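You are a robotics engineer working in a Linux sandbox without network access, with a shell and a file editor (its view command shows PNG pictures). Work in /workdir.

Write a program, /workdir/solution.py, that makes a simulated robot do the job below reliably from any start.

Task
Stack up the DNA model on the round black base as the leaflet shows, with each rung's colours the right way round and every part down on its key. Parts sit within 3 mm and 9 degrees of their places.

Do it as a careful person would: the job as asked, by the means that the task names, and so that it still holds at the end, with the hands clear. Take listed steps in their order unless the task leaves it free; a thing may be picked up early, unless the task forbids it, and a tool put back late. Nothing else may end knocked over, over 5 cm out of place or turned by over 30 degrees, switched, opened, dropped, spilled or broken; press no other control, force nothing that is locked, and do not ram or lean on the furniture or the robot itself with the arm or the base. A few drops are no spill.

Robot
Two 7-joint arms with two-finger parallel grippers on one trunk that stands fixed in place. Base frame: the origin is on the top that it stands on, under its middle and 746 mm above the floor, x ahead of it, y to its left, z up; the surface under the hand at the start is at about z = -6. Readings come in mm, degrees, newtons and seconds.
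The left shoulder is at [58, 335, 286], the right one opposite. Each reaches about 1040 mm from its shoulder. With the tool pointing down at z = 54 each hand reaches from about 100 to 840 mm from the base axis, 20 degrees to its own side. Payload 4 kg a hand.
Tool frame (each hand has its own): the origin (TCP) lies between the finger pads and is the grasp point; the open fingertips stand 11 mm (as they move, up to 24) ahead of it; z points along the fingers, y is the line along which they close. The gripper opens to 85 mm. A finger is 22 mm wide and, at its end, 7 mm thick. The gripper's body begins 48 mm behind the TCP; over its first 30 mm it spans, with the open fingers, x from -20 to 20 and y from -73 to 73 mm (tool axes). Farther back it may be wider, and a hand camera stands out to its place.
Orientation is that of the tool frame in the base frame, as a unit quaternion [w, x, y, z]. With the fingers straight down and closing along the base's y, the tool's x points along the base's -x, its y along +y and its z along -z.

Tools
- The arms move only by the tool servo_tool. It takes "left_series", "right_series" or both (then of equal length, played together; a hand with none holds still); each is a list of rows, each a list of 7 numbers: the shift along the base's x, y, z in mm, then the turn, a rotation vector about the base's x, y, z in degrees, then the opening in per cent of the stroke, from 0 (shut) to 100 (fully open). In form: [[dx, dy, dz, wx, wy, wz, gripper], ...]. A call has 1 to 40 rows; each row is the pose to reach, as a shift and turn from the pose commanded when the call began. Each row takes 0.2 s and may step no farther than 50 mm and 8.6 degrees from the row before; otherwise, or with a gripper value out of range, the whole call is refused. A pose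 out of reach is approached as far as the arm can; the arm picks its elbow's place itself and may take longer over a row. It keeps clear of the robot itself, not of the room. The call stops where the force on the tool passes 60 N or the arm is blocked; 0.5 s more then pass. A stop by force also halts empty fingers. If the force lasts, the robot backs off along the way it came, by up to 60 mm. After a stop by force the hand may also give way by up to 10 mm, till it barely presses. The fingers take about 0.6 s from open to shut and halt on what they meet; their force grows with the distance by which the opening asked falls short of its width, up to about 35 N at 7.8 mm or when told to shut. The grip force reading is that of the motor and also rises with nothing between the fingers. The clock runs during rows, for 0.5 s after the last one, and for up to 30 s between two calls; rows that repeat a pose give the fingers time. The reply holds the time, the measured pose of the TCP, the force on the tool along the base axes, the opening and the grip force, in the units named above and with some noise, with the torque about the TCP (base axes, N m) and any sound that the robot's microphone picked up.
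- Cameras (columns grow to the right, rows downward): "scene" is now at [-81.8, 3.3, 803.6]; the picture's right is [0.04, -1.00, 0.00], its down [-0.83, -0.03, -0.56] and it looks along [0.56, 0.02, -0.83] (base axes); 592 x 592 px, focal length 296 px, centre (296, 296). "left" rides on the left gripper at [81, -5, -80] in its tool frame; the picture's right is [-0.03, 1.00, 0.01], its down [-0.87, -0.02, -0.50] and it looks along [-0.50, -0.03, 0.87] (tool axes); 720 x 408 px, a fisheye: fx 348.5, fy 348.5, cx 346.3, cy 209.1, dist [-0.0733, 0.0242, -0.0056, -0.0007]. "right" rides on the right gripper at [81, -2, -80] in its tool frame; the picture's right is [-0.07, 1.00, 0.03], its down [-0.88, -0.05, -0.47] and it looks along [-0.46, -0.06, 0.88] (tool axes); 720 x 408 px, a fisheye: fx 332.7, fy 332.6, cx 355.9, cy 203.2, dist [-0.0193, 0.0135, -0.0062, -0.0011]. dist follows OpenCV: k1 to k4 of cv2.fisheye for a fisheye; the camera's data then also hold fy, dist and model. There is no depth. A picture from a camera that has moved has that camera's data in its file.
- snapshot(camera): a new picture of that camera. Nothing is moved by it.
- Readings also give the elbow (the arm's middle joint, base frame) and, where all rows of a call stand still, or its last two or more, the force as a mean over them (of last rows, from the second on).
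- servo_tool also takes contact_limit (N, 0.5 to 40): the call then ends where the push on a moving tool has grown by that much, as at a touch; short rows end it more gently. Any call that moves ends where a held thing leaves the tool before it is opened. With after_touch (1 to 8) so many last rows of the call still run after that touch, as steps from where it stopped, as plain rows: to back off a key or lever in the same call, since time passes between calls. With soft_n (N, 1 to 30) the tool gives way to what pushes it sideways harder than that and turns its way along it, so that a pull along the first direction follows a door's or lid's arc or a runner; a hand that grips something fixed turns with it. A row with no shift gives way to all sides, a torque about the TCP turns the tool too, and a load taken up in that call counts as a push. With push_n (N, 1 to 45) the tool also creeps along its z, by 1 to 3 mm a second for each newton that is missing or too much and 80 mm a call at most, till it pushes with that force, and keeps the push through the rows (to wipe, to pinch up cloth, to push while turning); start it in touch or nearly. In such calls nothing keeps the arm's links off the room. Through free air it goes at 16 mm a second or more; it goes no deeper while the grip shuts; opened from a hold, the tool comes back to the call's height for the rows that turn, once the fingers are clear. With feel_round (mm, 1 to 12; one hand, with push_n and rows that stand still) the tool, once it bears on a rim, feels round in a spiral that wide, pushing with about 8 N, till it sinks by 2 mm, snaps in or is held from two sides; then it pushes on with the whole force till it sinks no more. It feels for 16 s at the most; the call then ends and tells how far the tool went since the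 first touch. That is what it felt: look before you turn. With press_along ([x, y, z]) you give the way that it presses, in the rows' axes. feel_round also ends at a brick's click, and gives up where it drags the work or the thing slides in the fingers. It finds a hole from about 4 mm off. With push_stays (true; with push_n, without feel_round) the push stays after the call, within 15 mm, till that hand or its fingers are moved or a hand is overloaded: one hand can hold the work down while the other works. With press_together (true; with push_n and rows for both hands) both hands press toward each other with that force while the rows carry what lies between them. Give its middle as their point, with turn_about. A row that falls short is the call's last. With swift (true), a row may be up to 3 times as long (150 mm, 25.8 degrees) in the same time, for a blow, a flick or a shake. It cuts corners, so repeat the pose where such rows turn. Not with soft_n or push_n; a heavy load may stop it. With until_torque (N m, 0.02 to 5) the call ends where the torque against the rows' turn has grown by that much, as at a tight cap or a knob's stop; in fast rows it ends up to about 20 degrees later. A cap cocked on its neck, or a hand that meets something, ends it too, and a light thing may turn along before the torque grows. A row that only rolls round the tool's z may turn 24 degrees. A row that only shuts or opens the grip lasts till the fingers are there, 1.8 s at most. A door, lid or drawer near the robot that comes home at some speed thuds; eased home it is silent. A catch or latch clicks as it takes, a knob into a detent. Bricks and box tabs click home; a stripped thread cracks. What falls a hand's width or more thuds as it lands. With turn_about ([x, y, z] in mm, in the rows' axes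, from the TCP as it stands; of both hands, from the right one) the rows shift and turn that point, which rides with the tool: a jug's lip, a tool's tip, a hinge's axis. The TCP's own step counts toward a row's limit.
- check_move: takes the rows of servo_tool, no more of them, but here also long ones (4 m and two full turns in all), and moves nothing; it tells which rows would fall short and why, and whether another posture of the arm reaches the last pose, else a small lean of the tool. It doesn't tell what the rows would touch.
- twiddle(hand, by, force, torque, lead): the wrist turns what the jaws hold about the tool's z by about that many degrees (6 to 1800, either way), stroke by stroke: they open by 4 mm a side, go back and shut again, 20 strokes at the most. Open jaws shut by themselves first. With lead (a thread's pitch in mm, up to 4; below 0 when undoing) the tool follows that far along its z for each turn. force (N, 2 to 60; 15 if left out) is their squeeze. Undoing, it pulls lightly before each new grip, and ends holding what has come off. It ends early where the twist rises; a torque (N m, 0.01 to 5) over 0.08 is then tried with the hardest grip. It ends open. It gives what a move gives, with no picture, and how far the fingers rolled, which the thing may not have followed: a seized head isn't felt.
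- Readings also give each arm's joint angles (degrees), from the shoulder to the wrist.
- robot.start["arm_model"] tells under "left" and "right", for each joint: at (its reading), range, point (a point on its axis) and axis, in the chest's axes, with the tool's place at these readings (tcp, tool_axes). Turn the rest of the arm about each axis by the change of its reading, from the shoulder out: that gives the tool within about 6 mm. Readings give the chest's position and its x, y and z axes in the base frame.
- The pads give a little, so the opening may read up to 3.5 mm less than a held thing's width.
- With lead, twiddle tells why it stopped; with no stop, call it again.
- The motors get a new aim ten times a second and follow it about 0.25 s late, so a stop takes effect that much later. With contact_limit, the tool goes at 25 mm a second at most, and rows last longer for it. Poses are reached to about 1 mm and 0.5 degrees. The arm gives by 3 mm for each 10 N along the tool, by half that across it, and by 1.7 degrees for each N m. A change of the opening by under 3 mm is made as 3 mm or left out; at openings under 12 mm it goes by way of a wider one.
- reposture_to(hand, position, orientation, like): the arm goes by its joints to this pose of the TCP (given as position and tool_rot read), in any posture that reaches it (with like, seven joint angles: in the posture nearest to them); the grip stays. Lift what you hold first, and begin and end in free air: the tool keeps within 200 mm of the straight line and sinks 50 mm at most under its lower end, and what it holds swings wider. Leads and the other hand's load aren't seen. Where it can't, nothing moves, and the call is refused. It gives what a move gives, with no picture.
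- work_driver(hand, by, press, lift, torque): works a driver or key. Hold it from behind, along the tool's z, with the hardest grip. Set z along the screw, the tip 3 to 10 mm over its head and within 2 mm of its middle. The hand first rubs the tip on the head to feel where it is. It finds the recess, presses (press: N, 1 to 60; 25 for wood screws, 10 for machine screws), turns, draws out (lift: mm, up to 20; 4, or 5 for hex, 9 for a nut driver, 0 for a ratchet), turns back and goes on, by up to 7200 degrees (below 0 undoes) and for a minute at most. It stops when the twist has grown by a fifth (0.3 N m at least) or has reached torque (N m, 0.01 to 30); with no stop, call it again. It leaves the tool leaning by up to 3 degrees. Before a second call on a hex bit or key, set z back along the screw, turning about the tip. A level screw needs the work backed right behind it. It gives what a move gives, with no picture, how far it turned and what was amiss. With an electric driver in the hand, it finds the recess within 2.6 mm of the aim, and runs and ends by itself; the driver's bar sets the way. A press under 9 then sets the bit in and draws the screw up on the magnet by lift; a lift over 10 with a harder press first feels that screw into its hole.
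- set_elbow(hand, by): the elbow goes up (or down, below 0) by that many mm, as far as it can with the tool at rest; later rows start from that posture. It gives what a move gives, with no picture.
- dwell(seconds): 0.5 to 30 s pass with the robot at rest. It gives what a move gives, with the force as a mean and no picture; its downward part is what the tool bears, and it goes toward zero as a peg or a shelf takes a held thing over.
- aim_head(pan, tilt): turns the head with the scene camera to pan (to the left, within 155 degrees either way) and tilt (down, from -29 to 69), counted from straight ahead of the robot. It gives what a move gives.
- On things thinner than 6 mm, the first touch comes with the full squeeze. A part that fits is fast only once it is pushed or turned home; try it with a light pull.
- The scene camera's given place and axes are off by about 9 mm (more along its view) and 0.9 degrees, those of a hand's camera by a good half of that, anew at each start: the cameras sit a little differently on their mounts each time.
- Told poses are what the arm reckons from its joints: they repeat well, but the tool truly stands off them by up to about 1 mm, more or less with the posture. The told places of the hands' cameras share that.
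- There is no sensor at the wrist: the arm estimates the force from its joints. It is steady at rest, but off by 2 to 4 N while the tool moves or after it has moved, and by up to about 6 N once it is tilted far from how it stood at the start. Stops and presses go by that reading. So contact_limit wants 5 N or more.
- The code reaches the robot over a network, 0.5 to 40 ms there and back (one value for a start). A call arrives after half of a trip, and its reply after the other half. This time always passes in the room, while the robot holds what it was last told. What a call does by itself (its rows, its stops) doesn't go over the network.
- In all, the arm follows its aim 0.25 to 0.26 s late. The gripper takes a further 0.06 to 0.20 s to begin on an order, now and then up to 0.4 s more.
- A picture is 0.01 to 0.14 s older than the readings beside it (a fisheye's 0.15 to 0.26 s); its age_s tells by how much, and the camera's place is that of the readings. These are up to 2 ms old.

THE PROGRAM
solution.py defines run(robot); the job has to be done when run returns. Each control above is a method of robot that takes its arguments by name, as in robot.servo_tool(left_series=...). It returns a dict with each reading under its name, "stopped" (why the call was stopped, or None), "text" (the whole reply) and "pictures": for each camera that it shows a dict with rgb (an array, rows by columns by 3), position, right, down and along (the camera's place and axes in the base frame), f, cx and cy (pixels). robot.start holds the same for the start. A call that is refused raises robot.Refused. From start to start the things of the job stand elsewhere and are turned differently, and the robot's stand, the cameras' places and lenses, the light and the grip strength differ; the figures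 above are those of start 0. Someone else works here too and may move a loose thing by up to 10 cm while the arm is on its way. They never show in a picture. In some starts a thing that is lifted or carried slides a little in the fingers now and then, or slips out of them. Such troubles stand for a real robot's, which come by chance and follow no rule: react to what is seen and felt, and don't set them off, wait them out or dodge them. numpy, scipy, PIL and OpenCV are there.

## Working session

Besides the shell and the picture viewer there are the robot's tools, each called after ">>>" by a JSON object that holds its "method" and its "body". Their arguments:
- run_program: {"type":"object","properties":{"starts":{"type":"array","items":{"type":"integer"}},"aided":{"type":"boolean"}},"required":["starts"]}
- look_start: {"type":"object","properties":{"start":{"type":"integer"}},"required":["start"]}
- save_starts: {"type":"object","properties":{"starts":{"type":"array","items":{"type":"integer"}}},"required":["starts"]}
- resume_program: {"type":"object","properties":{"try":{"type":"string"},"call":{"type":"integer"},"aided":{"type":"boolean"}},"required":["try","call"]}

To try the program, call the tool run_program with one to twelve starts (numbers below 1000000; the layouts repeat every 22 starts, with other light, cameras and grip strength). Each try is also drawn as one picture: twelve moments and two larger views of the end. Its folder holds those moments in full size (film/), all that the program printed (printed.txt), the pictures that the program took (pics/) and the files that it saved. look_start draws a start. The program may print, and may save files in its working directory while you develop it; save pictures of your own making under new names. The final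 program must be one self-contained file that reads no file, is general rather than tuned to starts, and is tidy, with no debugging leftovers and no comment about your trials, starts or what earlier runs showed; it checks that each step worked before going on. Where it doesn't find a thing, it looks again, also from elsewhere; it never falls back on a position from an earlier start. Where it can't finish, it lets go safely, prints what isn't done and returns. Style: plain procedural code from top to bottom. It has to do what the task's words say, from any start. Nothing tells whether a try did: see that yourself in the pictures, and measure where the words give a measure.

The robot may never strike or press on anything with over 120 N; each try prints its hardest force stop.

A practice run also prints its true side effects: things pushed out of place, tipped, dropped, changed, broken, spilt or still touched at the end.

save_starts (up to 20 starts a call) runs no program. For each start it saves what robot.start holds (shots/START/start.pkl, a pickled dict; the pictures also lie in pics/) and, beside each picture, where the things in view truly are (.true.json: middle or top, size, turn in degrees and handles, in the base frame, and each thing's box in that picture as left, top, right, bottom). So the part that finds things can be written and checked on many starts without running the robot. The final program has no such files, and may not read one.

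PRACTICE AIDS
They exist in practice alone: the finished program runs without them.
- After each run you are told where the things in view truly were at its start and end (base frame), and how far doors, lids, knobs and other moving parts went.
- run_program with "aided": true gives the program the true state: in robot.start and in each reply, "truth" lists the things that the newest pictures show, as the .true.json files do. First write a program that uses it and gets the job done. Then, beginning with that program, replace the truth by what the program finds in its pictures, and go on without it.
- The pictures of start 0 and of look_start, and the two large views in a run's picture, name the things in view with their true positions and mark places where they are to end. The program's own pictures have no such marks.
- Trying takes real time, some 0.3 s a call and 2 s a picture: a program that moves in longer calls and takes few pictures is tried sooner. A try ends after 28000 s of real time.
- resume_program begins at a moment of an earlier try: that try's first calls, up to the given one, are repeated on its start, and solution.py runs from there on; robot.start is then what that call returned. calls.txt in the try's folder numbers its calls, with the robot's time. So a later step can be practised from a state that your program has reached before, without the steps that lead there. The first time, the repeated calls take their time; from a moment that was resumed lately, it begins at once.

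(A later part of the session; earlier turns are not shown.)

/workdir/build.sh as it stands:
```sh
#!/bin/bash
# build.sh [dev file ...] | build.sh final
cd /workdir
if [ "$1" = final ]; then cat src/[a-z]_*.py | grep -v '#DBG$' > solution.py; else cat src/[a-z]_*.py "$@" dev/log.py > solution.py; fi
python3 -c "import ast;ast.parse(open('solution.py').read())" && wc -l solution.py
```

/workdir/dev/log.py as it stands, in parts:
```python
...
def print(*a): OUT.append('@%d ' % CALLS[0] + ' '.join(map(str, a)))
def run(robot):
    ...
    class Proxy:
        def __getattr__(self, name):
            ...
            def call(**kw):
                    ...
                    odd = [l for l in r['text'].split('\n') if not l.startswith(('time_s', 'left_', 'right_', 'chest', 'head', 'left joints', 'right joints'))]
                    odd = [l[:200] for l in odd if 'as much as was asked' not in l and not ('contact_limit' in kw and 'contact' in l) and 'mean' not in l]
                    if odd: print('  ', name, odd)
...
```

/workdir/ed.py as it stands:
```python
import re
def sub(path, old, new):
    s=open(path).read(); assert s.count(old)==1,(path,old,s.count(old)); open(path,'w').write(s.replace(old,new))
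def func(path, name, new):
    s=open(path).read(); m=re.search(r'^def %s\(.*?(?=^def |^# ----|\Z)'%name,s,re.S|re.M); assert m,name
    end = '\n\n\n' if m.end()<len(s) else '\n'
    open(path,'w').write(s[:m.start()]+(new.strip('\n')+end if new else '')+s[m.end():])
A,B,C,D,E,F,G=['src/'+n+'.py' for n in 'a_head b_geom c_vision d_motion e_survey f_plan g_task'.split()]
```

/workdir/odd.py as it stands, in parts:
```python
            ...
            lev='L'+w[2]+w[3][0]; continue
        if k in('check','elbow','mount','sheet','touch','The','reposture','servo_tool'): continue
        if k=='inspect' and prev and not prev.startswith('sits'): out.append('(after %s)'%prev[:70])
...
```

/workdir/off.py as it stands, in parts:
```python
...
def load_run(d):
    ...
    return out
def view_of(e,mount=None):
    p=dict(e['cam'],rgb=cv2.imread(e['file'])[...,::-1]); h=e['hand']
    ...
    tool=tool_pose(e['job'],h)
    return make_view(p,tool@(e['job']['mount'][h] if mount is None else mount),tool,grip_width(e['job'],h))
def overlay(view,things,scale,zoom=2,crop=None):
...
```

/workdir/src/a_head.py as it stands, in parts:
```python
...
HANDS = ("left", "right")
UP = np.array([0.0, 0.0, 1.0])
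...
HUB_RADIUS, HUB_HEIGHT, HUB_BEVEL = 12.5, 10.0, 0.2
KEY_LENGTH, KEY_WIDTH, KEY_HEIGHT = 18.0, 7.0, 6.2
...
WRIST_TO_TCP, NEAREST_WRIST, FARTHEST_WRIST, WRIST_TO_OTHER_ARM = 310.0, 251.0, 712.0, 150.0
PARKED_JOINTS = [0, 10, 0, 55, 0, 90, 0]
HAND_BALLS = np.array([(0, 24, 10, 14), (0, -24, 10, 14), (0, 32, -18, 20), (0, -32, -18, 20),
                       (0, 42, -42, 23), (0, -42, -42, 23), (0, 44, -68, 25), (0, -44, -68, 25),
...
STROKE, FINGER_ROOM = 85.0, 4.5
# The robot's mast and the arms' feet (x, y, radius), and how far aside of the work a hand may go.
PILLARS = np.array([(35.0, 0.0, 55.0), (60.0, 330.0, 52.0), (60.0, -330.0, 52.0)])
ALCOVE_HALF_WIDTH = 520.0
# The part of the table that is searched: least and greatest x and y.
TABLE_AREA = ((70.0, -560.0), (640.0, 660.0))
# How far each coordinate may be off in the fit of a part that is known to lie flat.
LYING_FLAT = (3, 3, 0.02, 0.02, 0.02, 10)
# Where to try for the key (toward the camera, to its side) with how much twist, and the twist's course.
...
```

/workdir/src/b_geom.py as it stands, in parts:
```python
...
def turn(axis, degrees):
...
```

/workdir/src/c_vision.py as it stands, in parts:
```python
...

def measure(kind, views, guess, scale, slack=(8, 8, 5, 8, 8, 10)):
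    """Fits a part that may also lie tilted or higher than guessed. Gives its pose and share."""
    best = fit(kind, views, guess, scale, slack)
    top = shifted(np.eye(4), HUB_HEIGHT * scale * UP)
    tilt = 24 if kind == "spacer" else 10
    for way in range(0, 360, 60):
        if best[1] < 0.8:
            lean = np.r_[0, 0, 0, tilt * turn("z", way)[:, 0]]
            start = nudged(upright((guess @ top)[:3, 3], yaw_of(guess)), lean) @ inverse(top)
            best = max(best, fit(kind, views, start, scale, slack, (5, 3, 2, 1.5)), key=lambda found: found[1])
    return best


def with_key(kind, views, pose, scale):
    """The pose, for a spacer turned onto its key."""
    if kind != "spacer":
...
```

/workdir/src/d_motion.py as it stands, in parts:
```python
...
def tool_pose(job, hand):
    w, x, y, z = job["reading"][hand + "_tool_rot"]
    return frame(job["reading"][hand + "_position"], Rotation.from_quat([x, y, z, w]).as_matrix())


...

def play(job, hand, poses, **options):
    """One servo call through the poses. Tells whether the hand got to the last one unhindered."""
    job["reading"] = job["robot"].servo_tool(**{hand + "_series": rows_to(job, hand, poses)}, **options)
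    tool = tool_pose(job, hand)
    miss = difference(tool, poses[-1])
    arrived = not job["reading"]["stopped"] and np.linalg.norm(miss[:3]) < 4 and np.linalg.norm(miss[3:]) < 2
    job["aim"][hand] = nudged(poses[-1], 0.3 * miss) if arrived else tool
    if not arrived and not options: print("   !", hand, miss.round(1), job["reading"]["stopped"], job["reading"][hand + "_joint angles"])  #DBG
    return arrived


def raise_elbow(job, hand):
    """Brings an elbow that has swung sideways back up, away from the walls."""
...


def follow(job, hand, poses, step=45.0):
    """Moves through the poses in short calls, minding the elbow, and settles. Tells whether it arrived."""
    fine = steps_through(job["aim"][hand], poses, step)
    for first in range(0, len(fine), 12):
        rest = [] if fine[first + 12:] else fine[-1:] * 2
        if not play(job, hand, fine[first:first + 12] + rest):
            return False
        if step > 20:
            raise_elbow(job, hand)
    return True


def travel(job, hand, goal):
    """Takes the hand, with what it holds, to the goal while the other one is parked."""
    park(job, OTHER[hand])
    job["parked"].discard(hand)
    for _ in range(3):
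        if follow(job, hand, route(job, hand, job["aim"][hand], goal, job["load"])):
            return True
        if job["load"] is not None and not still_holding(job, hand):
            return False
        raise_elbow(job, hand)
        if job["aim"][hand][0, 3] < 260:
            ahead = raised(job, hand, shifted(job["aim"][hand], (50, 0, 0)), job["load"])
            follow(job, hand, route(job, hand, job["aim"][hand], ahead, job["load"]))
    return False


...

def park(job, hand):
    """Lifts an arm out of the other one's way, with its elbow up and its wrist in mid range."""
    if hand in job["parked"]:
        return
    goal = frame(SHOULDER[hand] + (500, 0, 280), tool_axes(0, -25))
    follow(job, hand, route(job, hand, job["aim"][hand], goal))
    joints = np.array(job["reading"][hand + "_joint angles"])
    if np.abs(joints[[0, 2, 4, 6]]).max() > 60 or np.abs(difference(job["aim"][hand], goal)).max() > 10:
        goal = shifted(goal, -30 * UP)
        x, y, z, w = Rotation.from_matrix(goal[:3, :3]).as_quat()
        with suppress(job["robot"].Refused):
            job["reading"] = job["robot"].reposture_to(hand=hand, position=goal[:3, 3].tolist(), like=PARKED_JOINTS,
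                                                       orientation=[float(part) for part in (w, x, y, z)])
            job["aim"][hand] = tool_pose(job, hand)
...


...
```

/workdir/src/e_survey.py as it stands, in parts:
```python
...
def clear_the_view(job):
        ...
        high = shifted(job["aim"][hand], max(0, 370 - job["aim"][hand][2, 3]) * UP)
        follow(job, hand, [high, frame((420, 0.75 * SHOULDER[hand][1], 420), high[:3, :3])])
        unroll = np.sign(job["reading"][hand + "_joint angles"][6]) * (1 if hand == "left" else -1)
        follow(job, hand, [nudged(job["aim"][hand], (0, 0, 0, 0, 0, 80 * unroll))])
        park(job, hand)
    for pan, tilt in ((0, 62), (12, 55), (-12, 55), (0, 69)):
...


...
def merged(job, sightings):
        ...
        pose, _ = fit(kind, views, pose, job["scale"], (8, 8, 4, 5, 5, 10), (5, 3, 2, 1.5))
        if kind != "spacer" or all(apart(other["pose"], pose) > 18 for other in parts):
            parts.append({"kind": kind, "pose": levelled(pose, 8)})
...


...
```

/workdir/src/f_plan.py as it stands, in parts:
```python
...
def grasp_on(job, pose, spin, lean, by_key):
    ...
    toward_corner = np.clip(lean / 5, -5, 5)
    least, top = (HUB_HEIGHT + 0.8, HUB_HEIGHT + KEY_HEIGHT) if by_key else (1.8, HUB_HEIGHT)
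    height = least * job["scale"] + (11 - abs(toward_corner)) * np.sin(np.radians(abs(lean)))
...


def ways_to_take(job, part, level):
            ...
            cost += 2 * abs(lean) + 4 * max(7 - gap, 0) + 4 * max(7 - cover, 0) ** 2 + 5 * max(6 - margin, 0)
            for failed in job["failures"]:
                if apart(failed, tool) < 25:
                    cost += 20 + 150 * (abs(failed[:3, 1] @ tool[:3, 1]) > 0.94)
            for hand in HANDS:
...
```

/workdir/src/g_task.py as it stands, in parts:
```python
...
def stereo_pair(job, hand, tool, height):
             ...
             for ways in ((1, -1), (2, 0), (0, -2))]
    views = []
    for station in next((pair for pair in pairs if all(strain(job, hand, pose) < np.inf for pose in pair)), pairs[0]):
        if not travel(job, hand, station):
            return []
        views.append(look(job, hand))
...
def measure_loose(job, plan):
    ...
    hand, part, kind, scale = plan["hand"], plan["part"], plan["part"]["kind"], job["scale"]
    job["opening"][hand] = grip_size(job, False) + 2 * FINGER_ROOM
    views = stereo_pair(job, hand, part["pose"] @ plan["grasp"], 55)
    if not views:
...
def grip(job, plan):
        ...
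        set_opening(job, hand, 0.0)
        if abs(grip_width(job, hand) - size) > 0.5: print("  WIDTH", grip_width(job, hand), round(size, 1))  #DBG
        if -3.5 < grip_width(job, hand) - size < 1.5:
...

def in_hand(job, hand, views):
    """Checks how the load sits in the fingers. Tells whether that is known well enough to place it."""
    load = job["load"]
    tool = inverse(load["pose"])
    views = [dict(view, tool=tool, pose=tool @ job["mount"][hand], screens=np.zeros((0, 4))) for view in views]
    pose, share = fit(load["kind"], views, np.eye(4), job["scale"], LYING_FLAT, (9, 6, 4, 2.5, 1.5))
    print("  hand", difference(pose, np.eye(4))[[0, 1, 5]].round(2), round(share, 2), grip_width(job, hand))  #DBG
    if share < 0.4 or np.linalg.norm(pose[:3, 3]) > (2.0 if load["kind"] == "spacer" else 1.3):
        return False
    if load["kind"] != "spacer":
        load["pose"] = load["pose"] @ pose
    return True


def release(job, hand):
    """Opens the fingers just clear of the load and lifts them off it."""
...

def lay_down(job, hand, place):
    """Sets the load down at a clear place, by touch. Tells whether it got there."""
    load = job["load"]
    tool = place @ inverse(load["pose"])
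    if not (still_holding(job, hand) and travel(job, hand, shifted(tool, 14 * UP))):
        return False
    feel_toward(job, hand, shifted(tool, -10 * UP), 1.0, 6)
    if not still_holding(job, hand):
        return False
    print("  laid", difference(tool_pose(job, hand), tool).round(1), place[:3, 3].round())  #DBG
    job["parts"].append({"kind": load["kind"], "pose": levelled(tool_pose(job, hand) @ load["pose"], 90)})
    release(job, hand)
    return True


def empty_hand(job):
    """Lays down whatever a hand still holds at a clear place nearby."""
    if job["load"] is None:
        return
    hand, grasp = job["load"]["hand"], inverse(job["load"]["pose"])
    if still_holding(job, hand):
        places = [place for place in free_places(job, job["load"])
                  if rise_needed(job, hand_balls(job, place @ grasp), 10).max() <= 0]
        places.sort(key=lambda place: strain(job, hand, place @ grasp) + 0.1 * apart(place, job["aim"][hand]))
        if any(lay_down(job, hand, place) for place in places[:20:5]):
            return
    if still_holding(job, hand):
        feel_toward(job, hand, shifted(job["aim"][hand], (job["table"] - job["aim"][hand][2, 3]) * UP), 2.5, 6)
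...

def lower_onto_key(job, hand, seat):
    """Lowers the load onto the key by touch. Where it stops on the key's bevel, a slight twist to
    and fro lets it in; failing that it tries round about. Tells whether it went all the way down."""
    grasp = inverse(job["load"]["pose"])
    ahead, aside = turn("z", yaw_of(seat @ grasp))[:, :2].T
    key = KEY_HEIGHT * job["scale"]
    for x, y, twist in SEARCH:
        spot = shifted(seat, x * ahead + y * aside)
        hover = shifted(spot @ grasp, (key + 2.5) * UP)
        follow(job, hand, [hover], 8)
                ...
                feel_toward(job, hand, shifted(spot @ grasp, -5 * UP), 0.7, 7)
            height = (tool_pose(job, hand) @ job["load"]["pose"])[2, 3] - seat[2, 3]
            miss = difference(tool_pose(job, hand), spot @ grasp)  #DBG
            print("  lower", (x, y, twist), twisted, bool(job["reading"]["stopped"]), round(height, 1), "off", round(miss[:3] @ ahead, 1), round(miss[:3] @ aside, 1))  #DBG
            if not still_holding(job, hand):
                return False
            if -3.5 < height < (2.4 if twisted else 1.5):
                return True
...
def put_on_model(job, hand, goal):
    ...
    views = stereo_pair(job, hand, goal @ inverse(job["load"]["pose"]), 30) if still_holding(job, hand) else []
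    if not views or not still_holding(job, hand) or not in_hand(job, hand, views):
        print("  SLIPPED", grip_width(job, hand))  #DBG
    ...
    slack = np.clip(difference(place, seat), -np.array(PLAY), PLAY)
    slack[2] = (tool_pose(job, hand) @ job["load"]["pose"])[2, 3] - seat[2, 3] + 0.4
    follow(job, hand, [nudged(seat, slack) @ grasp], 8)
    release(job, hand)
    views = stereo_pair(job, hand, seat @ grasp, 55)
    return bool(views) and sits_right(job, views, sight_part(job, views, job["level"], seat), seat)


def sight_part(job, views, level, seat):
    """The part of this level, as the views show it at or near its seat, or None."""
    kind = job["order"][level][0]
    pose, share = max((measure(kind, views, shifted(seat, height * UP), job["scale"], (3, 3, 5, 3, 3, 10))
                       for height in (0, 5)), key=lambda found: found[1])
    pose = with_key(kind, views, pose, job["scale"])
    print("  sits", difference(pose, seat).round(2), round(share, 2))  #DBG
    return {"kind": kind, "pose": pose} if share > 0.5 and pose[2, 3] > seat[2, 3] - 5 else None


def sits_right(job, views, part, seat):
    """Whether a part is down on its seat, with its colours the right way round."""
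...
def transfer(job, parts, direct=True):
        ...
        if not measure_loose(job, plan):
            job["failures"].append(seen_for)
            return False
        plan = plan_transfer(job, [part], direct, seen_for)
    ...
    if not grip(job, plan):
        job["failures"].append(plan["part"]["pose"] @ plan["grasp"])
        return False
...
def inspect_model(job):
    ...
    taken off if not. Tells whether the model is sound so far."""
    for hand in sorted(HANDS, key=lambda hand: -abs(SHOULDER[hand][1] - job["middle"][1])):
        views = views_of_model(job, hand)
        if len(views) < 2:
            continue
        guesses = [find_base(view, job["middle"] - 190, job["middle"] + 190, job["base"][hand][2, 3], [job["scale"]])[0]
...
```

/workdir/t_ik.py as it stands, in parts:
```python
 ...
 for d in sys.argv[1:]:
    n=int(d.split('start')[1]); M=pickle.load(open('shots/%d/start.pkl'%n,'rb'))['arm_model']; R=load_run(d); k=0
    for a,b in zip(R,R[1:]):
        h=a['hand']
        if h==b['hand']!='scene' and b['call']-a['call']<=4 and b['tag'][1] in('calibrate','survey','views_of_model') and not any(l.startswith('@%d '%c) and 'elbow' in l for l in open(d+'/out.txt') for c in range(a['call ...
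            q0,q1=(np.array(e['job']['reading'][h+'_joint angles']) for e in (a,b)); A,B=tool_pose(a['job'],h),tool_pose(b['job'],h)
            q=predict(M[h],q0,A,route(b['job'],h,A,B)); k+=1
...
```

```bash
cd /workdir && python3 - <<'EOF'
from ed import *
sub(A,'''# The robot's mast and the arms' feet (x, y, radius), and how far aside of the work a hand may go.''','''# The robot's mast and the arms' feet (x, y, radius), and how far aside of the work a hand and an elbow may go.''')
sub(A,"ALCOVE_HALF_WIDTH = 520.0","HAND_ROOM, ELBOW_ROOM = 520.0, 460.0")
sub(F,"ALCOVE_HALF_WIDTH","HAND_ROOM")
func(D,'play','''
def play(job, hand, poses, **options):
    """One servo call through the poses. Tells whether the hand got to the last one unhindered."""
    job["reading"] = job["robot"].servo_tool(**{hand + "_series": rows_to(job, hand, poses)}, **options)
    miss = difference(tool_pose(job, hand), poses[-1])
    hindered = job["reading"]["stopped"] or "out of reach" in job["reading"]["text"]
    job["aim"][hand] = tool_pose(job, hand) if hindered else nudged(poses[-1], 0.3 * miss)
    if (hindered or np.linalg.norm(miss[:3]) > 4) and not options: print("   !", hand, miss.round(1), job["reading"]["stopped"], job["reading"][hand + "_joint angles"])  #DBG
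    return not job["reading"]["stopped"] and np.linalg.norm(miss[:3]) < 4 and np.linalg.norm(miss[3:]) < 2
''')
func(D,'raise_elbow','''
def joints_of(job, hand):
    return np.array(job["reading"][hand + "_joint angles"], float)


def arm_at(job, hand, joints):
    """The elbow's place, the TCP's place and the tool's motion for each joint's degree, in a posture."""
    model = job["robot"].start["arm_model"][hand]
    pose, points, axes = frame(job["robot"].start["chest position"]), [], []
    for point, axis, angle in zip(np.array(model["point"]), np.array(model["axis"]), joints - model["at"]):
        points.append(apply(pose, point))
        axes.append(pose[:3, :3] @ axis)
        pose = pose @ nudged(frame(point), np.r_[0, 0, 0, angle * axis]) @ frame(-point)
    tcp = apply(pose, model["tcp"])
    return points[3], tcp, np.c_[np.radians(np.cross(axes, tcp - np.array(points))), axes].T


def posture_risk(job, hand, joints, poses):
    """By how much the elbow would overstep its room, or a joint its range, on the way through the poses.

    The arm follows its rows with the least motion of its joints, so its posture can be foreseen.
    """
    poses = [job["aim"][hand]] + steps_through(job["aim"][hand], poses, 30)
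    side = np.sign(SHOULDER[hand][1])
    bound = max(side * job["alcove"] + ELBOW_ROOM, side * SHOULDER[hand][1])
    risk = -np.inf
    for before, after in zip(poses, poses[1:] + poses[-1:]):
        elbow, _, motion = arm_at(job, hand, joints)
        risk = max(risk, side * elbow[1] - bound, np.abs(joints[::2]).max() - 163)
        change = difference(after, before)
        halfway = joints + np.linalg.pinv(motion) @ change / 2
        joints = joints + np.linalg.pinv(arm_at(job, hand, halfway)[2]) @ change
    return risk


def nearby_postures(job, hand):
    """Postures with the elbow swung either way, to which the arm can go with its tool hardly moving."""
    start, postures = joints_of(job, hand), []
    _, tcp, motion = arm_at(job, hand, start)
    for way in (-1, 1):
        joints, step = start, way * np.linalg.svd(motion)[2][-1]
        for count in range(1, 41):
            free = np.linalg.svd(arm_at(job, hand, joints + 2 * step)[2])[2][-1]
            step = free * np.sign(free @ step)
            joints = joints + 4 * step
            if np.linalg.norm(arm_at(job, hand, (start + joints) / 2)[1] - tcp) > 25:
                break
            if count % 4 == 0:
                postures.append(joints)
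    return postures


def reposture(job, hand, tool, joints):
    x, y, z, w = map(float, Rotation.from_matrix(tool[:3, :3]).as_quat())
    was = joints_of(job, hand).round(), job["reading"][hand + "_elbow"]  #DBG
    with suppress(job["robot"].Refused):
        job["reading"] = job["robot"].reposture_to(hand=hand, position=tool[:3, 3].tolist(), orientation=[w, x, y, z],
                                                   like=[float(angle) for angle in joints])
        job["aim"][hand] = tool_pose(job, hand)
    print("   reposture", hand, *was, "->", joints_of(job, hand).round(), job["reading"][hand + "_elbow"], np.abs(joints_of(job, hand) - joints).max().round(1), job["reading"]["stopped"])  #DBG


def mind_elbow(job, hand, poses):
    """Brings a sunken elbow back up, and swings it round if the poses would take it near a wall."""
    wrist = wrist_offset(hand, job["aim"][hand])
    axis = wrist / np.linalg.norm(wrist)
    elbow = np.array(job["reading"][hand + "_elbow"]) - SHOULDER[hand]
    pivot = axis * (elbow @ axis)
    sunk = pivot[2] + np.linalg.norm(elbow - pivot) * np.hypot(axis[0], axis[1]) - elbow[2]
    if sunk > 60:
        job["reading"] = job["robot"].set_elbow(hand=hand, by=float(sunk - 15))
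        print("   elbow", hand, elbow.round(), round(sunk), "->", job["reading"][hand + "_elbow"])  #DBG
    free_air = shifted(raised(job, hand, job["aim"][hand], job["load"]), 30 * UP)
    for _ in range(3):
        risk = posture_risk(job, hand, joints_of(job, hand), poses)
        postures = nearby_postures(job, hand) if risk > 0 else []
        risks = [max(posture_risk(job, hand, joints, poses), -20) + 0.04 * np.linalg.norm(joints - joints_of(job, hand))
                 for joints in postures]
        if risk > 5: print("   risk", hand, round(risk), np.round(risks))  #DBG
        if min(risks, default=risk) > risk - 5:
            return
        follow(job, hand, [free_air], 20)
        reposture(job, hand, free_air, postures[np.argmin(risks)])
''')
func(D,'follow','''
def follow(job, hand, poses, step=45.0):
    """Moves through the poses and settles. Tells whether the hand arrived."""
    fine = steps_through(job["aim"][hand], poses, step)
    for first in range(0, len(fine), 38):
        rest = [] if fine[first + 38:] else fine[-1:] * 2
        if not play(job, hand, fine[first:first + 38] + rest):
            return False
    return True


def go_to(job, hand, goal):
    """Moves over everything to the goal, minding the elbow. Tells whether the hand arrived."""
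    mind_elbow(job, hand, route(job, hand, job["aim"][hand], goal, job["load"]))
    return follow(job, hand, route(job, hand, job["aim"][hand], goal, job["load"]))
''')
func(D,'travel','''
def travel(job, hand, goal):
    """Takes the hand, with what it holds, to the goal while the other one is parked."""
    park(job, OTHER[hand])
    job["parked"].discard(hand)
    if go_to(job, hand, goal):
        return True
    if job["load"] is not None and not still_holding(job, hand):
        return False
    # Away from the trunk and the walls, the arm has room to try once more.
    aim = job["aim"][hand]
    roomy = np.array([330, job["alcove"], aim[2, 3] + 30]) - aim[:3, 3]
    go_to(job, hand, raised(job, hand, shifted(aim, np.clip(roomy, -50, 50)), job["load"]))
    return go_to(job, hand, goal)
''')
func(D,'park','''
def park(job, hand):
    """Lifts an arm out of the other one's way, with its elbow up and its wrist in mid range."""
    if hand in job["parked"]:
        return
    place = SHOULDER[hand] + (500, 0, 280)
    place[1] = np.clip(place[1], job["alcove"] - ELBOW_ROOM + 30, job["alcove"] + ELBOW_ROOM - 30)
    outward = heading(place - SHOULDER[hand])
    goal = frame(place, tool_axes(outward, -25))
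    if not go_to(job, hand, goal) or np.abs(joints_of(job, hand)[::2]).max() > 45:
        reposture(job, hand, shifted(goal, -30 * UP), (outward, 10, 0, 55, 0, 90, 0))
    job["parked"].add(hand)
''')
sub(A,"PARKED_JOINTS = [0, 10, 0, 55, 0, 90, 0]\n","")
sub(E,'''        follow(job, hand, [high, frame((420, 0.75 * SHOULDER[hand][1], 420), high[:3, :3])])
        unroll = np.sign(job["reading"][hand + "_joint angles"][6]) * (1 if hand == "left" else -1)
        follow(job, hand, [nudged(job["aim"][hand], (0, 0, 0, 0, 0, 80 * unroll))])
''','''        follow(job, hand, [high])
        aside = frame((420, 0.75 * SHOULDER[hand][1] + 0.4 * job["alcove"], 420), high[:3, :3])
        unroll = 80 * np.sign(joints_of(job, hand)[6]) * np.sign(SHOULDER[hand][1])
        poses = [nudged(high, (0, 0, 0, 0, 0, unroll / 2)), nudged(aside, (0, 0, 0, 0, 0, unroll))]
        mind_elbow(job, hand, poses)
        follow(job, hand, poses)
''')
sub(E,'''        if kind != "spacer" or all(apart(other["pose"], pose) > 18 for other in parts):''','''        sure = len(group) > 1 or group[0][0]["share"] > 0.75
        if kind != "spacer" or (sure and all(apart(other["pose"], pose) > 18 for other in parts)):''')
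func(C,'measure','''
def measure(kind, views, guess, scale, slack=(8, 8, 5, 8, 8, 10)):
    """Fits a part that may also lie tilted or higher than guessed. Gives its pose and share."""
    plain = fit(kind, views, guess, scale, slack)
    if plain[1] > 0.75:
        return plain
    top = frame(HUB_HEIGHT * scale * UP)
    tilt, tilted = 24 if kind == "spacer" else 10, []
    for way in range(0, 360, 60):
        lean = np.r_[0, 0, 0, tilt * turn("z", way)[:, 0]]
        start = nudged(upright((guess @ top)[:3, 3], yaw_of(guess)), lean) @ inverse(top)
        tilted.append(fit(kind, views, start, scale, slack, (5, 3, 2, 1.5)))
    best = max(tilted, key=lambda found: found[1])
    return best if best[1] > plain[1] + 0.05 else plain
''')
sub(G,'''    job["opening"][hand] = grip_size(job, False) + 2 * FINGER_ROOM
    views = stereo_pair''','''    views = stereo_pair''')
sub(G,'''    views = []
    for station in next(''','''    views = []
    if job["load"] is None:
        job["opening"][hand] = STROKE
    for station in next(''')
func(G,'in_hand','''
def in_hand(job, hand, views):
    """Notes how the load sits in the fingers, where it may have slid down. Tells whether it is seen well."""
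    load, scale = job["load"], job["scale"]
    tool = inverse(load["pose"])
    views = [dict(view, tool=tool, pose=tool @ job["mount"][hand], screens=np.zeros((0, 4))) for view in views]
    slid, _ = max((fit(load["kind"], views, frame(-depth * UP), scale, (0.02, 3, 5, 0.02, 0.02, 10), (6, 4, 2.5, 1.5))
                   for depth in (0, 2.5, 5, 7.5)), key=lambda found: found[1])
    guess = frame(slid[2, 3] * (abs(slid[2, 3]) > 1.3) * UP)
    pose, share = fit(load["kind"], views, guess, scale, LYING_FLAT, (9, 6, 4, 2.5, 1.5))
    print("  hand", np.r_[pose[:2, 3], slid[2, 3], yaw_of(pose)].round(2), round(share, 2), grip_width(job, hand))  #DBG
    if guess[2, 3]: print("  SLID", load["kind"], guess[2, 3].round(1))  #DBG
    load["pose"] = load["pose"] @ (pose if share > 0.4 and load["kind"] != "spacer" else guess)
    return share > 0.4 and apart(pose, guess) < 2
''')
func(G,'lay_down','''
def lay_down(job, hand, place):
    """Sets the load down by touch, unless something is in the way there. Tells whether it did."""
    load = job["load"]
    tool = place @ inverse(load["pose"])
    above = shifted(tool, 32 * UP)
    if not (still_holding(job, hand) and travel(job, hand, above)):
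        return False
    feel_toward(job, hand, shifted(tool, -12 * UP), 1.2, 7)
    rest = tool_pose(job, hand) @ load["pose"]
    print("  laid", difference(tool_pose(job, hand), tool).round(1), place[:3, 3].round())  #DBG
    if not still_holding(job, hand) or rest[2, 3] > place[2, 3] + 9:
        follow(job, hand, [above], 8)
        return False
    job["parts"].append({"kind": load["kind"], "pose": place})
    release(job, hand)
    return True
''')
sub(G,'''    if still_holding(job, hand):
        places = [place for place in free_places(job, job["load"])
                  if rise_needed(job, hand_balls(job, place @ grasp), 10).max() <= 0]
        places.sort(key=lambda place: strain(job, hand, place @ grasp) + 0.1 * apart(place, job["aim"][hand]))
        if any(lay_down(job, hand, place) for place in places[:20:5]):
            return
''','''    places = [place for place in free_places(job, job["load"]) if strain(job, hand, place @ grasp) < np.inf
              and rise_needed(job, hand_balls(job, place @ grasp), 10).max() <= 0]
    places.sort(key=lambda place: strain(job, hand, place @ grasp) + min(handiness(job, place, job["level"]), 100)
                + 0.1 * apart(place, job["aim"][hand]))
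    while places and still_holding(job, hand):
        if lay_down(job, hand, places[0]):
            return
        places = [place for place in places if apart(place, places[0]) > 90]
''')
sub(G,'''            height = (tool_pose(job, hand) @ job["load"]["pose"])[2, 3] - seat[2, 3]
            miss = difference(tool_pose(job, hand), spot @ grasp)  #DBG
            print("  lower", (x, y, twist), twisted, bool(job["reading"]["stopped"]), round(height, 1), "off", round(miss[:3] @ ahead, 1), round(miss[:3] @ aside, 1))  #DBG
            if not still_holding(job, hand):
                return False
''','''            if not still_holding(job, hand):
                return False
            if height_over(job, hand, seat) > (1.5 if twisted else key + 1.5):
                in_hand(job, hand, [look(job, hand)])
            height = height_over(job, hand, seat)
            miss = difference(tool_pose(job, hand), spot @ grasp)  #DBG
            print("  lower", (x, y, twist), twisted, bool(job["reading"]["stopped"]), round(height, 1), "off", round(miss[:3] @ ahead, 1), round(miss[:3] @ aside, 1))  #DBG
''')
sub(G,'''    grasp = inverse(job["load"]["pose"])
    ahead, aside = turn("z", yaw_of(seat @ grasp))[:, :2].T
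    key = KEY_HEIGHT * job["scale"]
    for x, y, twist in SEARCH:
        spot = shifted(seat, x * ahead + y * aside)
''','''    ahead, aside = turn("z", yaw_of(job["aim"][hand]))[:, :2].T
    key = KEY_HEIGHT * job["scale"]
    for x, y, twist in SEARCH:
        spot, grasp = shifted(seat, x * ahead + y * aside), inverse(job["load"]["pose"])
''')
sub(G,'''def lower_onto_key(''','''def height_over(job, hand, seat):
    return (tool_pose(job, hand) @ job["load"]["pose"])[2, 3] - seat[2, 3]


def lower_onto_key(''')
sub(G,'''slack[2] = (tool_pose(job, hand) @ job["load"]["pose"])[2, 3] - seat[2, 3] + 0.4
    follow(job, hand, [nudged(seat, slack) @ grasp], 8)''','''slack[2] = height_over(job, hand, seat) + 0.4
    follow(job, hand, [nudged(seat, slack) @ inverse(job["load"]["pose"])], 8)''')
sub(G,'''    rest = tool_pose(job, hand) @ load["pose"]
''','')
sub(G,"rest[2, 3] > place[2, 3] + 9","height_over(job, hand, place) > 9")
func(G,'sight_part','''
def sight_part(job, views, level, seat):
    """The part of this level, as the views show it at or just over its seat, or None."""
    kind, scale = job["order"][level][0], job["scale"]
    pose, share = fit(kind, views, seat, scale, (3, 3, 5, 0.5, 0.5, 10))
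    if share < 0.5 or pose[2, 3] > seat[2, 3] + 2.5:
        pose, share = measure(kind, views, shifted(seat, 4 * UP), scale, (3, 3, 5, 3, 3, 10))
    pose = with_key(kind, views, pose, scale)
    print("  sits", difference(pose, seat).round(2), round(share, 2))  #DBG
    return {"kind": kind, "pose": pose} if share > 0.5 and pose[2, 3] > seat[2, 3] - 5 else None
''')
sub(G,'''            job["failures"].append(seen_for)
''','''            job["failures"].append((seen_for, 120))
''')
sub(G,'''job["failures"].append(plan["part"]["pose"] @ plan["grasp"])''','''job["failures"].append((plan["part"]["pose"] @ plan["grasp"], 20))''')
sub(F,"for failed in job","for failed, penalty in job")
sub(F,"cost += 20 + 150 *","cost += penalty + 150 *")
func(G,'views_of_model','')
sub(G,'''    for hand in sorted(HANDS, key=lambda hand: -abs(SHOULDER[hand][1] - job["middle"][1])):
        views = views_of_model(job, hand)
        if len(views) < 2:
''','''    for hand, roll in product(sorted(HANDS, key=lambda hand: hand in job["parked"]), (0, -70, 70)):
        target = np.r_[job["middle"], (job["table"] + 2 * stack_height(job, job["level"])) / 3]
        views = stereo_pair(job, hand, viewpoint(job, hand, target, 210, heading(target - SHOULDER[hand]) + roll, 5), 0)
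        if not views:
''')
sub(G,"if abs(grip_width(job, hand) - size) > 0.5:","if abs(grip_width(job, hand) - size) > 0.8:")
sub('dev/log.py',"odd = [l[:200] for l in odd if ","odd = [l[:200] for l in odd if 'so far' not in l and ")
sub('odd.py',"'reposture','servo_tool'): continue","'reposture') or k=='servo_tool' and 'leant' not in l: continue")
EOF
./build.sh; cat > t_fake.py <<'EOF'
# replays the snapshot poses of a run on a kinematic fake robot
import off
from off import *
import sys,time
np.set_printoptions(suppress=True,linewidth=200,precision=1)
class Fake:
    class Refused(Exception): pass
    def __init__(s,st): s.start=st; s.q={h:np.array(st[h+'_joint angles']) for h in HANDS}; s.worst=dict.fromkeys(HANDS,0); s.n=0
    def read(s):
        r={'stopped':None,'text':''}
        for h in HANDS:
            x,y,z,w=Rotation.from_matrix(s.T[h][:3,:3]).as_quat()
            r.update({h+'_position':s.T[h][:3,3],h+'_tool_rot':[w,x,y,z],h+'_joint angles':s.q[h],h+'_elbow':arm_at(s.job,h,s.q[h])[0].round()})
        return r
    def servo_tool(s,**k):
        h=list(k)[0][:-7]; T0=s.T[h]
        for row in k[h+'_series']:
            T=nudged(T0,np.array(row[:6])); ch=difference(T,s.T[h])
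            for i in range(4):
                e,p,J=arm_at(s.job,h,s.q[h]); c=ch/4; c[:3]=(T[:3,3]-p)/(4-i); s.q[h]=s.q[h]+np.linalg.pinv(J)@c
            s.T[h]=T
            if s.on: s.worst[h]=max(s.worst[h],round(abs(e[1])))
        return s.read()
    def set_elbow(s,hand,by):
        s.job['reading']=s.read(); z=arm_at(s.job,hand,s.q[hand])[0][2]+by
        s.q[hand]=min(nearby_postures(s.job,hand),key=lambda q:abs(arm_at(s.job,hand,q)[0][2]-z)+.05*np.linalg.norm(q-s.q[hand])); return s.read()
    def reposture_to(s,hand,position,orientation,like):
        s.n+=1; q=np.array(like); w,x,y,z=orientation; T=frame(position,Rotation.from_quat([x,y,z,w]).as_matrix())
        import t_ik
        for _ in range(6):
            _,_,P=t_ik.arm_at(s.start['arm_model'][hand],q); q=q+np.linalg.pinv(arm_at(s.job,hand,q)[2])@difference(T,P)
        for f in np.linspace(0,1,6):
            if s.on: s.worst[hand]=max(s.worst[hand],round(abs(arm_at(s.job,hand,s.q[hand]*(1-f)+f*q)[0][1])))
        s.q[hand]=q; s.T[hand]=T; return s.read()
    def aim_head(s,**k): raise StopIteration
if not os.environ.get('V'): off.print=lambda *a:None
for d in sys.argv[1:]:
    n=int(d.split('start')[1]); F=Fake(pickle.load(open('shots/%d/start.pkl'%n,'rb'))); job=F.job=new_job(F); F.T=dict(job['aim']); R=load_run(d); t=time.time(); F.on=True
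    try: clear_the_view(job)
    except StopIteration: pass
    first=dict(F.worst),F.n; F.worst=dict.fromkeys(HANDS,0)
    for e in R:
        if e['hand']!='scene': job['level']=e['job']['level']; travel(job,e['hand'],tool_pose(e['job'],e['hand']))
    print(d,'alcove',round(job['alcove']),[round(F.start[h+'_elbow'][1]) for h in HANDS],first,F.worst,F.n,round(time.time()-t))
EOF
python3 t_fake.py runs/012_start{19,11,3,17,9,15,1,2}
```

```text
1708 solution.py
runs/012_start19 alcove 172 [356, -217] ({'left': 361, 'right': 289}, 0) {'left': 449, 'right': 345} 5 7
runs/012_start11 alcove 108 [334, -191] ({'left': 335, 'right': 296}, 0) {'left': 534, 'right': 350} 11 6
runs/012_start3 alcove 152 [260, -262] ({'left': 297, 'right': 302}, 0) {'left': 467, 'right': 354} 9 5
runs/012_start17 alcove 124 [369, -217] ({'left': 370, 'right': 295}, 0) {'left': 507, 'right': 336} 10 7
runs/012_start9 alcove 120 [361, -207] ({'left': 364, 'right': 296}, 0) {'left': 433, 'right': 352} 3 5
runs/012_start15 alcove 8 [92, -239] ({'left': 355, 'right': 308}, 1) {'left': 449, 'right': 443} 7 8
runs/012_start1 alcove 26 [539, -310] ({'left': 532, 'right': 334}, 1) {'left': 415, 'right': 413} 4 5
runs/012_start2 alcove 78 [309, -446] ({'left': 338, 'right': 442}, 1) {'left': 530, 'right': 438} 12 8
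```

```bash
cd /workdir && python3 - <<'EOF'
from ed import *
sub(G,'''                in_hand(job, hand, [look(job, hand)])
''','''                in_hand(job, hand, [look(job, hand)])
                grasp = inverse(job["load"]["pose"])
''')
sub(F,"else (1.8, HUB_HEIGHT)","else (1.5, HUB_HEIGHT)")
sub('off.py',"    return make_view(p,tool@(e['job']['mount'][h] if mount is None else mount),tool,grip_width(e['job'],h))","    v=make_view(p,tool@(e['job']['mount'][h] if mount is None else mount),tool,grip_width(e['job'],h)); l=e['job']['load']\n    return screened(v,part_balls(l['kind'],tool@l['pose'],e['job']['scale'])) if l and screen else v")
sub('off.py',"mount=None)","mount=None,screen=False)")
EOF
cat > t_ih.py <<'EOF'
import off
from off import *
import sys,re
np.set_printoptions(suppress=True,linewidth=200,precision=2)
O=[]; off.print=lambda *a:O.append(a); res={}
for d in sys.argv[1:]:
    R=load_run(d); i=0
    while i<len(R):
        e=R[i]; i+=1
        if 'put_on_model' not in e['tag']: continue
        job=e['job']; V=[view_of(e)]
        if 'stereo_pair' in e['tag']: V.append(view_of(R[i])); i+=1
        O.clear()
        if job['load']:
            ok=in_hand(job,e['hand'],V); k=job['load']['kind']
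            if len(O)>1 or not ok: print(d[9:],e['call'],k,ok,O[0][1:3])
            else: res.setdefault(('hand',k=='spacer'),[]).append([*O[0][1],O[0][2]])
        else:
            place=place_of(job,e['hand'],job['level']); p=sight_part(job,V,job['level'],place)
            if not sits_right(job,V,p,place): print(d[9:],e['call'],'sits',O)
            else: res.setdefault(('sits',job['level']%2==1),[]).append([*O[0][1],O[0][2]])
for k,a in res.items(): a=np.array(a); print(k,len(a),a.mean(0),a.std(0),a.min(0),a.max(0))
EOF
python3 t_ih.py runs/012_*
```

```text
start11 594 spacer True (array([-0.13,  0.23,  1.53,  0.01]), 0.6)
start14 225 spacer True (array([-0.17,  0.33,  1.45,  0.01]), 0.68)
start14 399 spacer True (array([ 0.36, -0.59,  1.81,  0.01]), 0.52)
start15 142 spacer True (array([-0.13,  0.48,  1.83,  0.01]), 0.57)
start15 245 spacer True (array([-0.12, -0.3 ,  1.41,  0.01]), 0.5)
start15 347 spacer False (array([ 0.05, -2.91, -5.04, -0.  ]), 0.74)
start15 381 spacer True (array([ 0.42, -1.09, -2.99,  0.  ]), 0.82)
start17 380 sits [('  sits', array([ 0.84,  0.44,  1.39,  1.27,  1.78, -0.64]), 0.49)]
start17 530 spacer True (array([-0.05,  0.53,  1.86,  0.  ]), 0.6)
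start19 148 blue True (array([ 0.07,  0.27, -2.7 ,  0.17]), 0.62)
start19 218 spacer True (array([-0.12, -0.19, -2.19, -0.  ]), 0.77)
start19 283 spacer True (array([ 0.05, -0.31, -2.45, -0.  ]), 0.65)
start19 480 spacer True (array([ 0.09,  0.06, -1.49,  0.01]), 0.48)
start2 93 green False (array([ 0.1 , -0.19, -0.08, -0.07]), 0.39)
start2 282 spacer True (array([-0.04,  0.02,  1.4 ,  0.  ]), 0.52)
start2 340 green True (array([-0.  ,  0.19, -5.41, -0.75]), 0.67)
start2 473 spacer False (array([-0.07, -3.65,  3.96,  0.  ]), 0.7)
start2 596 spacer True (array([ 0.  , -0.02, -9.15,  0.  ]), 0.46)
start3 117 spacer True (array([-0.16,  0.1 ,  1.81,  0.  ]), 0.76)
start8 346 blue True (array([-0.04,  0.25, -1.48, -0.16]), 0.73)
start9 114 spacer True (array([0.19, 0.27, 1.94, 0.01]), 0.65)
start9 171 spacer True (array([-0.02, -0.64,  1.34,  0.  ]), 0.65)
('hand', False) 97 [ 0.02 -0.05  0.08 -0.    0.67] [0.31 0.14 0.42 0.3  0.06] [-1.35 -0.41 -1.12 -0.83  0.52] [0.84 0.38 0.88 0.83 0.8 ]
('sits', False) 96 [ 0.11 -0.08  0.43 -0.   -0.09  0.1   0.79] [0.59 0.66 0.94 0.23 0.24 0.34 0.07] [-1.   -1.81 -2.06 -0.58 -0.62 -1.37  0.56] [1.66 1.52 2.46 0.58 0.39 1.34 0.92]
('hand', True) 69 [-0.25 -0.04  0.33  0.    0.69] [0.37 0.44 0.44 0.01 0.1 ] [-1.23 -1.55 -0.94 -0.02  0.47] [0.3  1.3  1.15 0.02 0.93]
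('sits', True) 83 [ 0.23 -0.08  0.73  0.    0.1   0.12  0.74] [0.6  0.69 0.79 0.18 0.3  1.21 0.08] [-1.45 -1.79 -1.03 -1.2  -0.27 -3.16  0.53] [1.72 1.53 2.25 0.24 2.63 2.95 0.89]
```

```bash
cd /workdir && python3 - <<'EOF'
from ed import *
func(G,'in_hand','''
def in_hand(job, hand, views):
    """Notes how the load sits in the fingers, where it may have slid down. Tells whether it is seen well."""
    load, scale = job["load"], job["scale"]
    tool = inverse(load["pose"])
    views = [dict(view, tool=tool, pose=tool @ job["mount"][hand], screens=np.zeros((0, 4))) for view in views]
    slid, _ = max((fit(load["kind"], views, frame(-depth * UP), scale, SLIDING_DOWN, (6, 4, 2.5, 1.5))
                   for depth in (0, 2.5, 5, 7.5)), key=lambda found: found[1] - 0.015 * abs(found[0][2, 3]))
    guess = frame(slid[2, 3] * (slid[2, 3] < -1.2) * UP)
    pose, share = fit(load["kind"], views, guess, scale, LYING_FLAT, (9, 6, 4, 2.5, 1.5))
    print("  hand", np.r_[pose[:2, 3], slid[2, 3], yaw_of(pose)].round(2), round(share, 2), grip_width(job, hand))  #DBG
    if guess[2, 3]: print("  SLID", load["kind"], guess[2, 3].round(1))  #DBG
    if share < 0.4 or apart(pose, guess) > 2.2:
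        return False
    load["pose"] = load["pose"] @ (guess if load["kind"] == "spacer" else pose)
    return True
''')
sub(A,"# How far each coordinate may be off in the fit of a part that is known to lie flat.\nLYING_FLAT = (3, 3, 0.02, 0.02, 0.02, 10)","# How far each coordinate may be off in the fit of a part that lies flat, or that slides in the fingers.\nLYING_FLAT, SLIDING_DOWN = (3, 3, 0.02, 0.02, 0.02, 10), (0.12, 0.12, 5, 0.02, 0.02, 10)")
sub(G,"or not in_hand(job, hand, views):","or not (in_hand(job, hand, views) or in_hand(job, hand, views[1:])):")
sub(G,"if share < 0.5 or pose[2, 3] > seat[2, 3] + 2.5:","if share < 0.45 or pose[2, 3] > seat[2, 3] + 2.8:")
sub(G,"if share > 0.5 and pose[2, 3] > seat","if share > 0.45 and pose[2, 3] > seat")
EOF
python3 t_ih.py runs/012_* | cut -c1-200; ./build.sh
```

```text
start11 453 green True (array([-0.37,  0.37, -1.34,  0.51]), 0.58)
start15 347 spacer True (array([-0.22, -0.01, -2.24, -0.  ]), 0.66)
start15 381 spacer True (array([-0.1 , -0.17, -2.14, -0.  ]), 0.7)
start19 148 blue True (array([ 0.2 ,  0.22, -2.5 ,  0.15]), 0.64)
start19 218 spacer True (array([-0.21,  0.04, -2.47, -0.  ]), 0.72)
start19 283 spacer True (array([ 0.11, -0.04, -2.11,  0.  ]), 0.66)
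start19 480 spacer True (array([ 0.09,  0.07, -1.48,  0.01]), 0.47)
start2 93 green False (array([ 0.1 , -0.19, -0.09, -0.07]), 0.39)
start2 340 green True (array([-0.  ,  0.2 , -5.42, -0.75]), 0.67)
start8 346 blue True (array([-0.11,  0.23, -1.37, -0.13]), 0.74)
('hand', False) 96 [ 0.03 -0.05  0.12 -0.    0.67] [0.28 0.14 0.4  0.31 0.06] [-0.5  -0.41 -1.13 -0.83  0.52] [0.84 0.38 0.88 0.83 0.8 ]
('sits', False) 96 [ 0.11 -0.08  0.43 -0.   -0.09  0.1   0.79] [0.59 0.66 0.94 0.23 0.24 0.34 0.07] [-1.   -1.81 -2.06 -0.58 -0.62 -1.37  0.56] [1.66 1.52 2.46 0.58 0.39 1.34 0.92]
('hand', True) 81 [-0.3  -0.07  0.52  0.    0.69] [0.53 0.44 0.49 0.01 0.09] [-1.72 -1.55 -0.85 -0.02  0.47] [1.5  1.3  1.75 0.02 0.93]
('sits', True) 84 [ 0.24 -0.07  0.74  0.02  0.07  0.09  0.73] [0.6  0.68 0.79 0.12 0.1  1.2  0.09] [-1.45 -1.79 -1.03 -0.36 -0.27 -3.16  0.48] [1.72 1.53 2.25 0.24 0.25 2.95 0.89]
1711 solution.py
```

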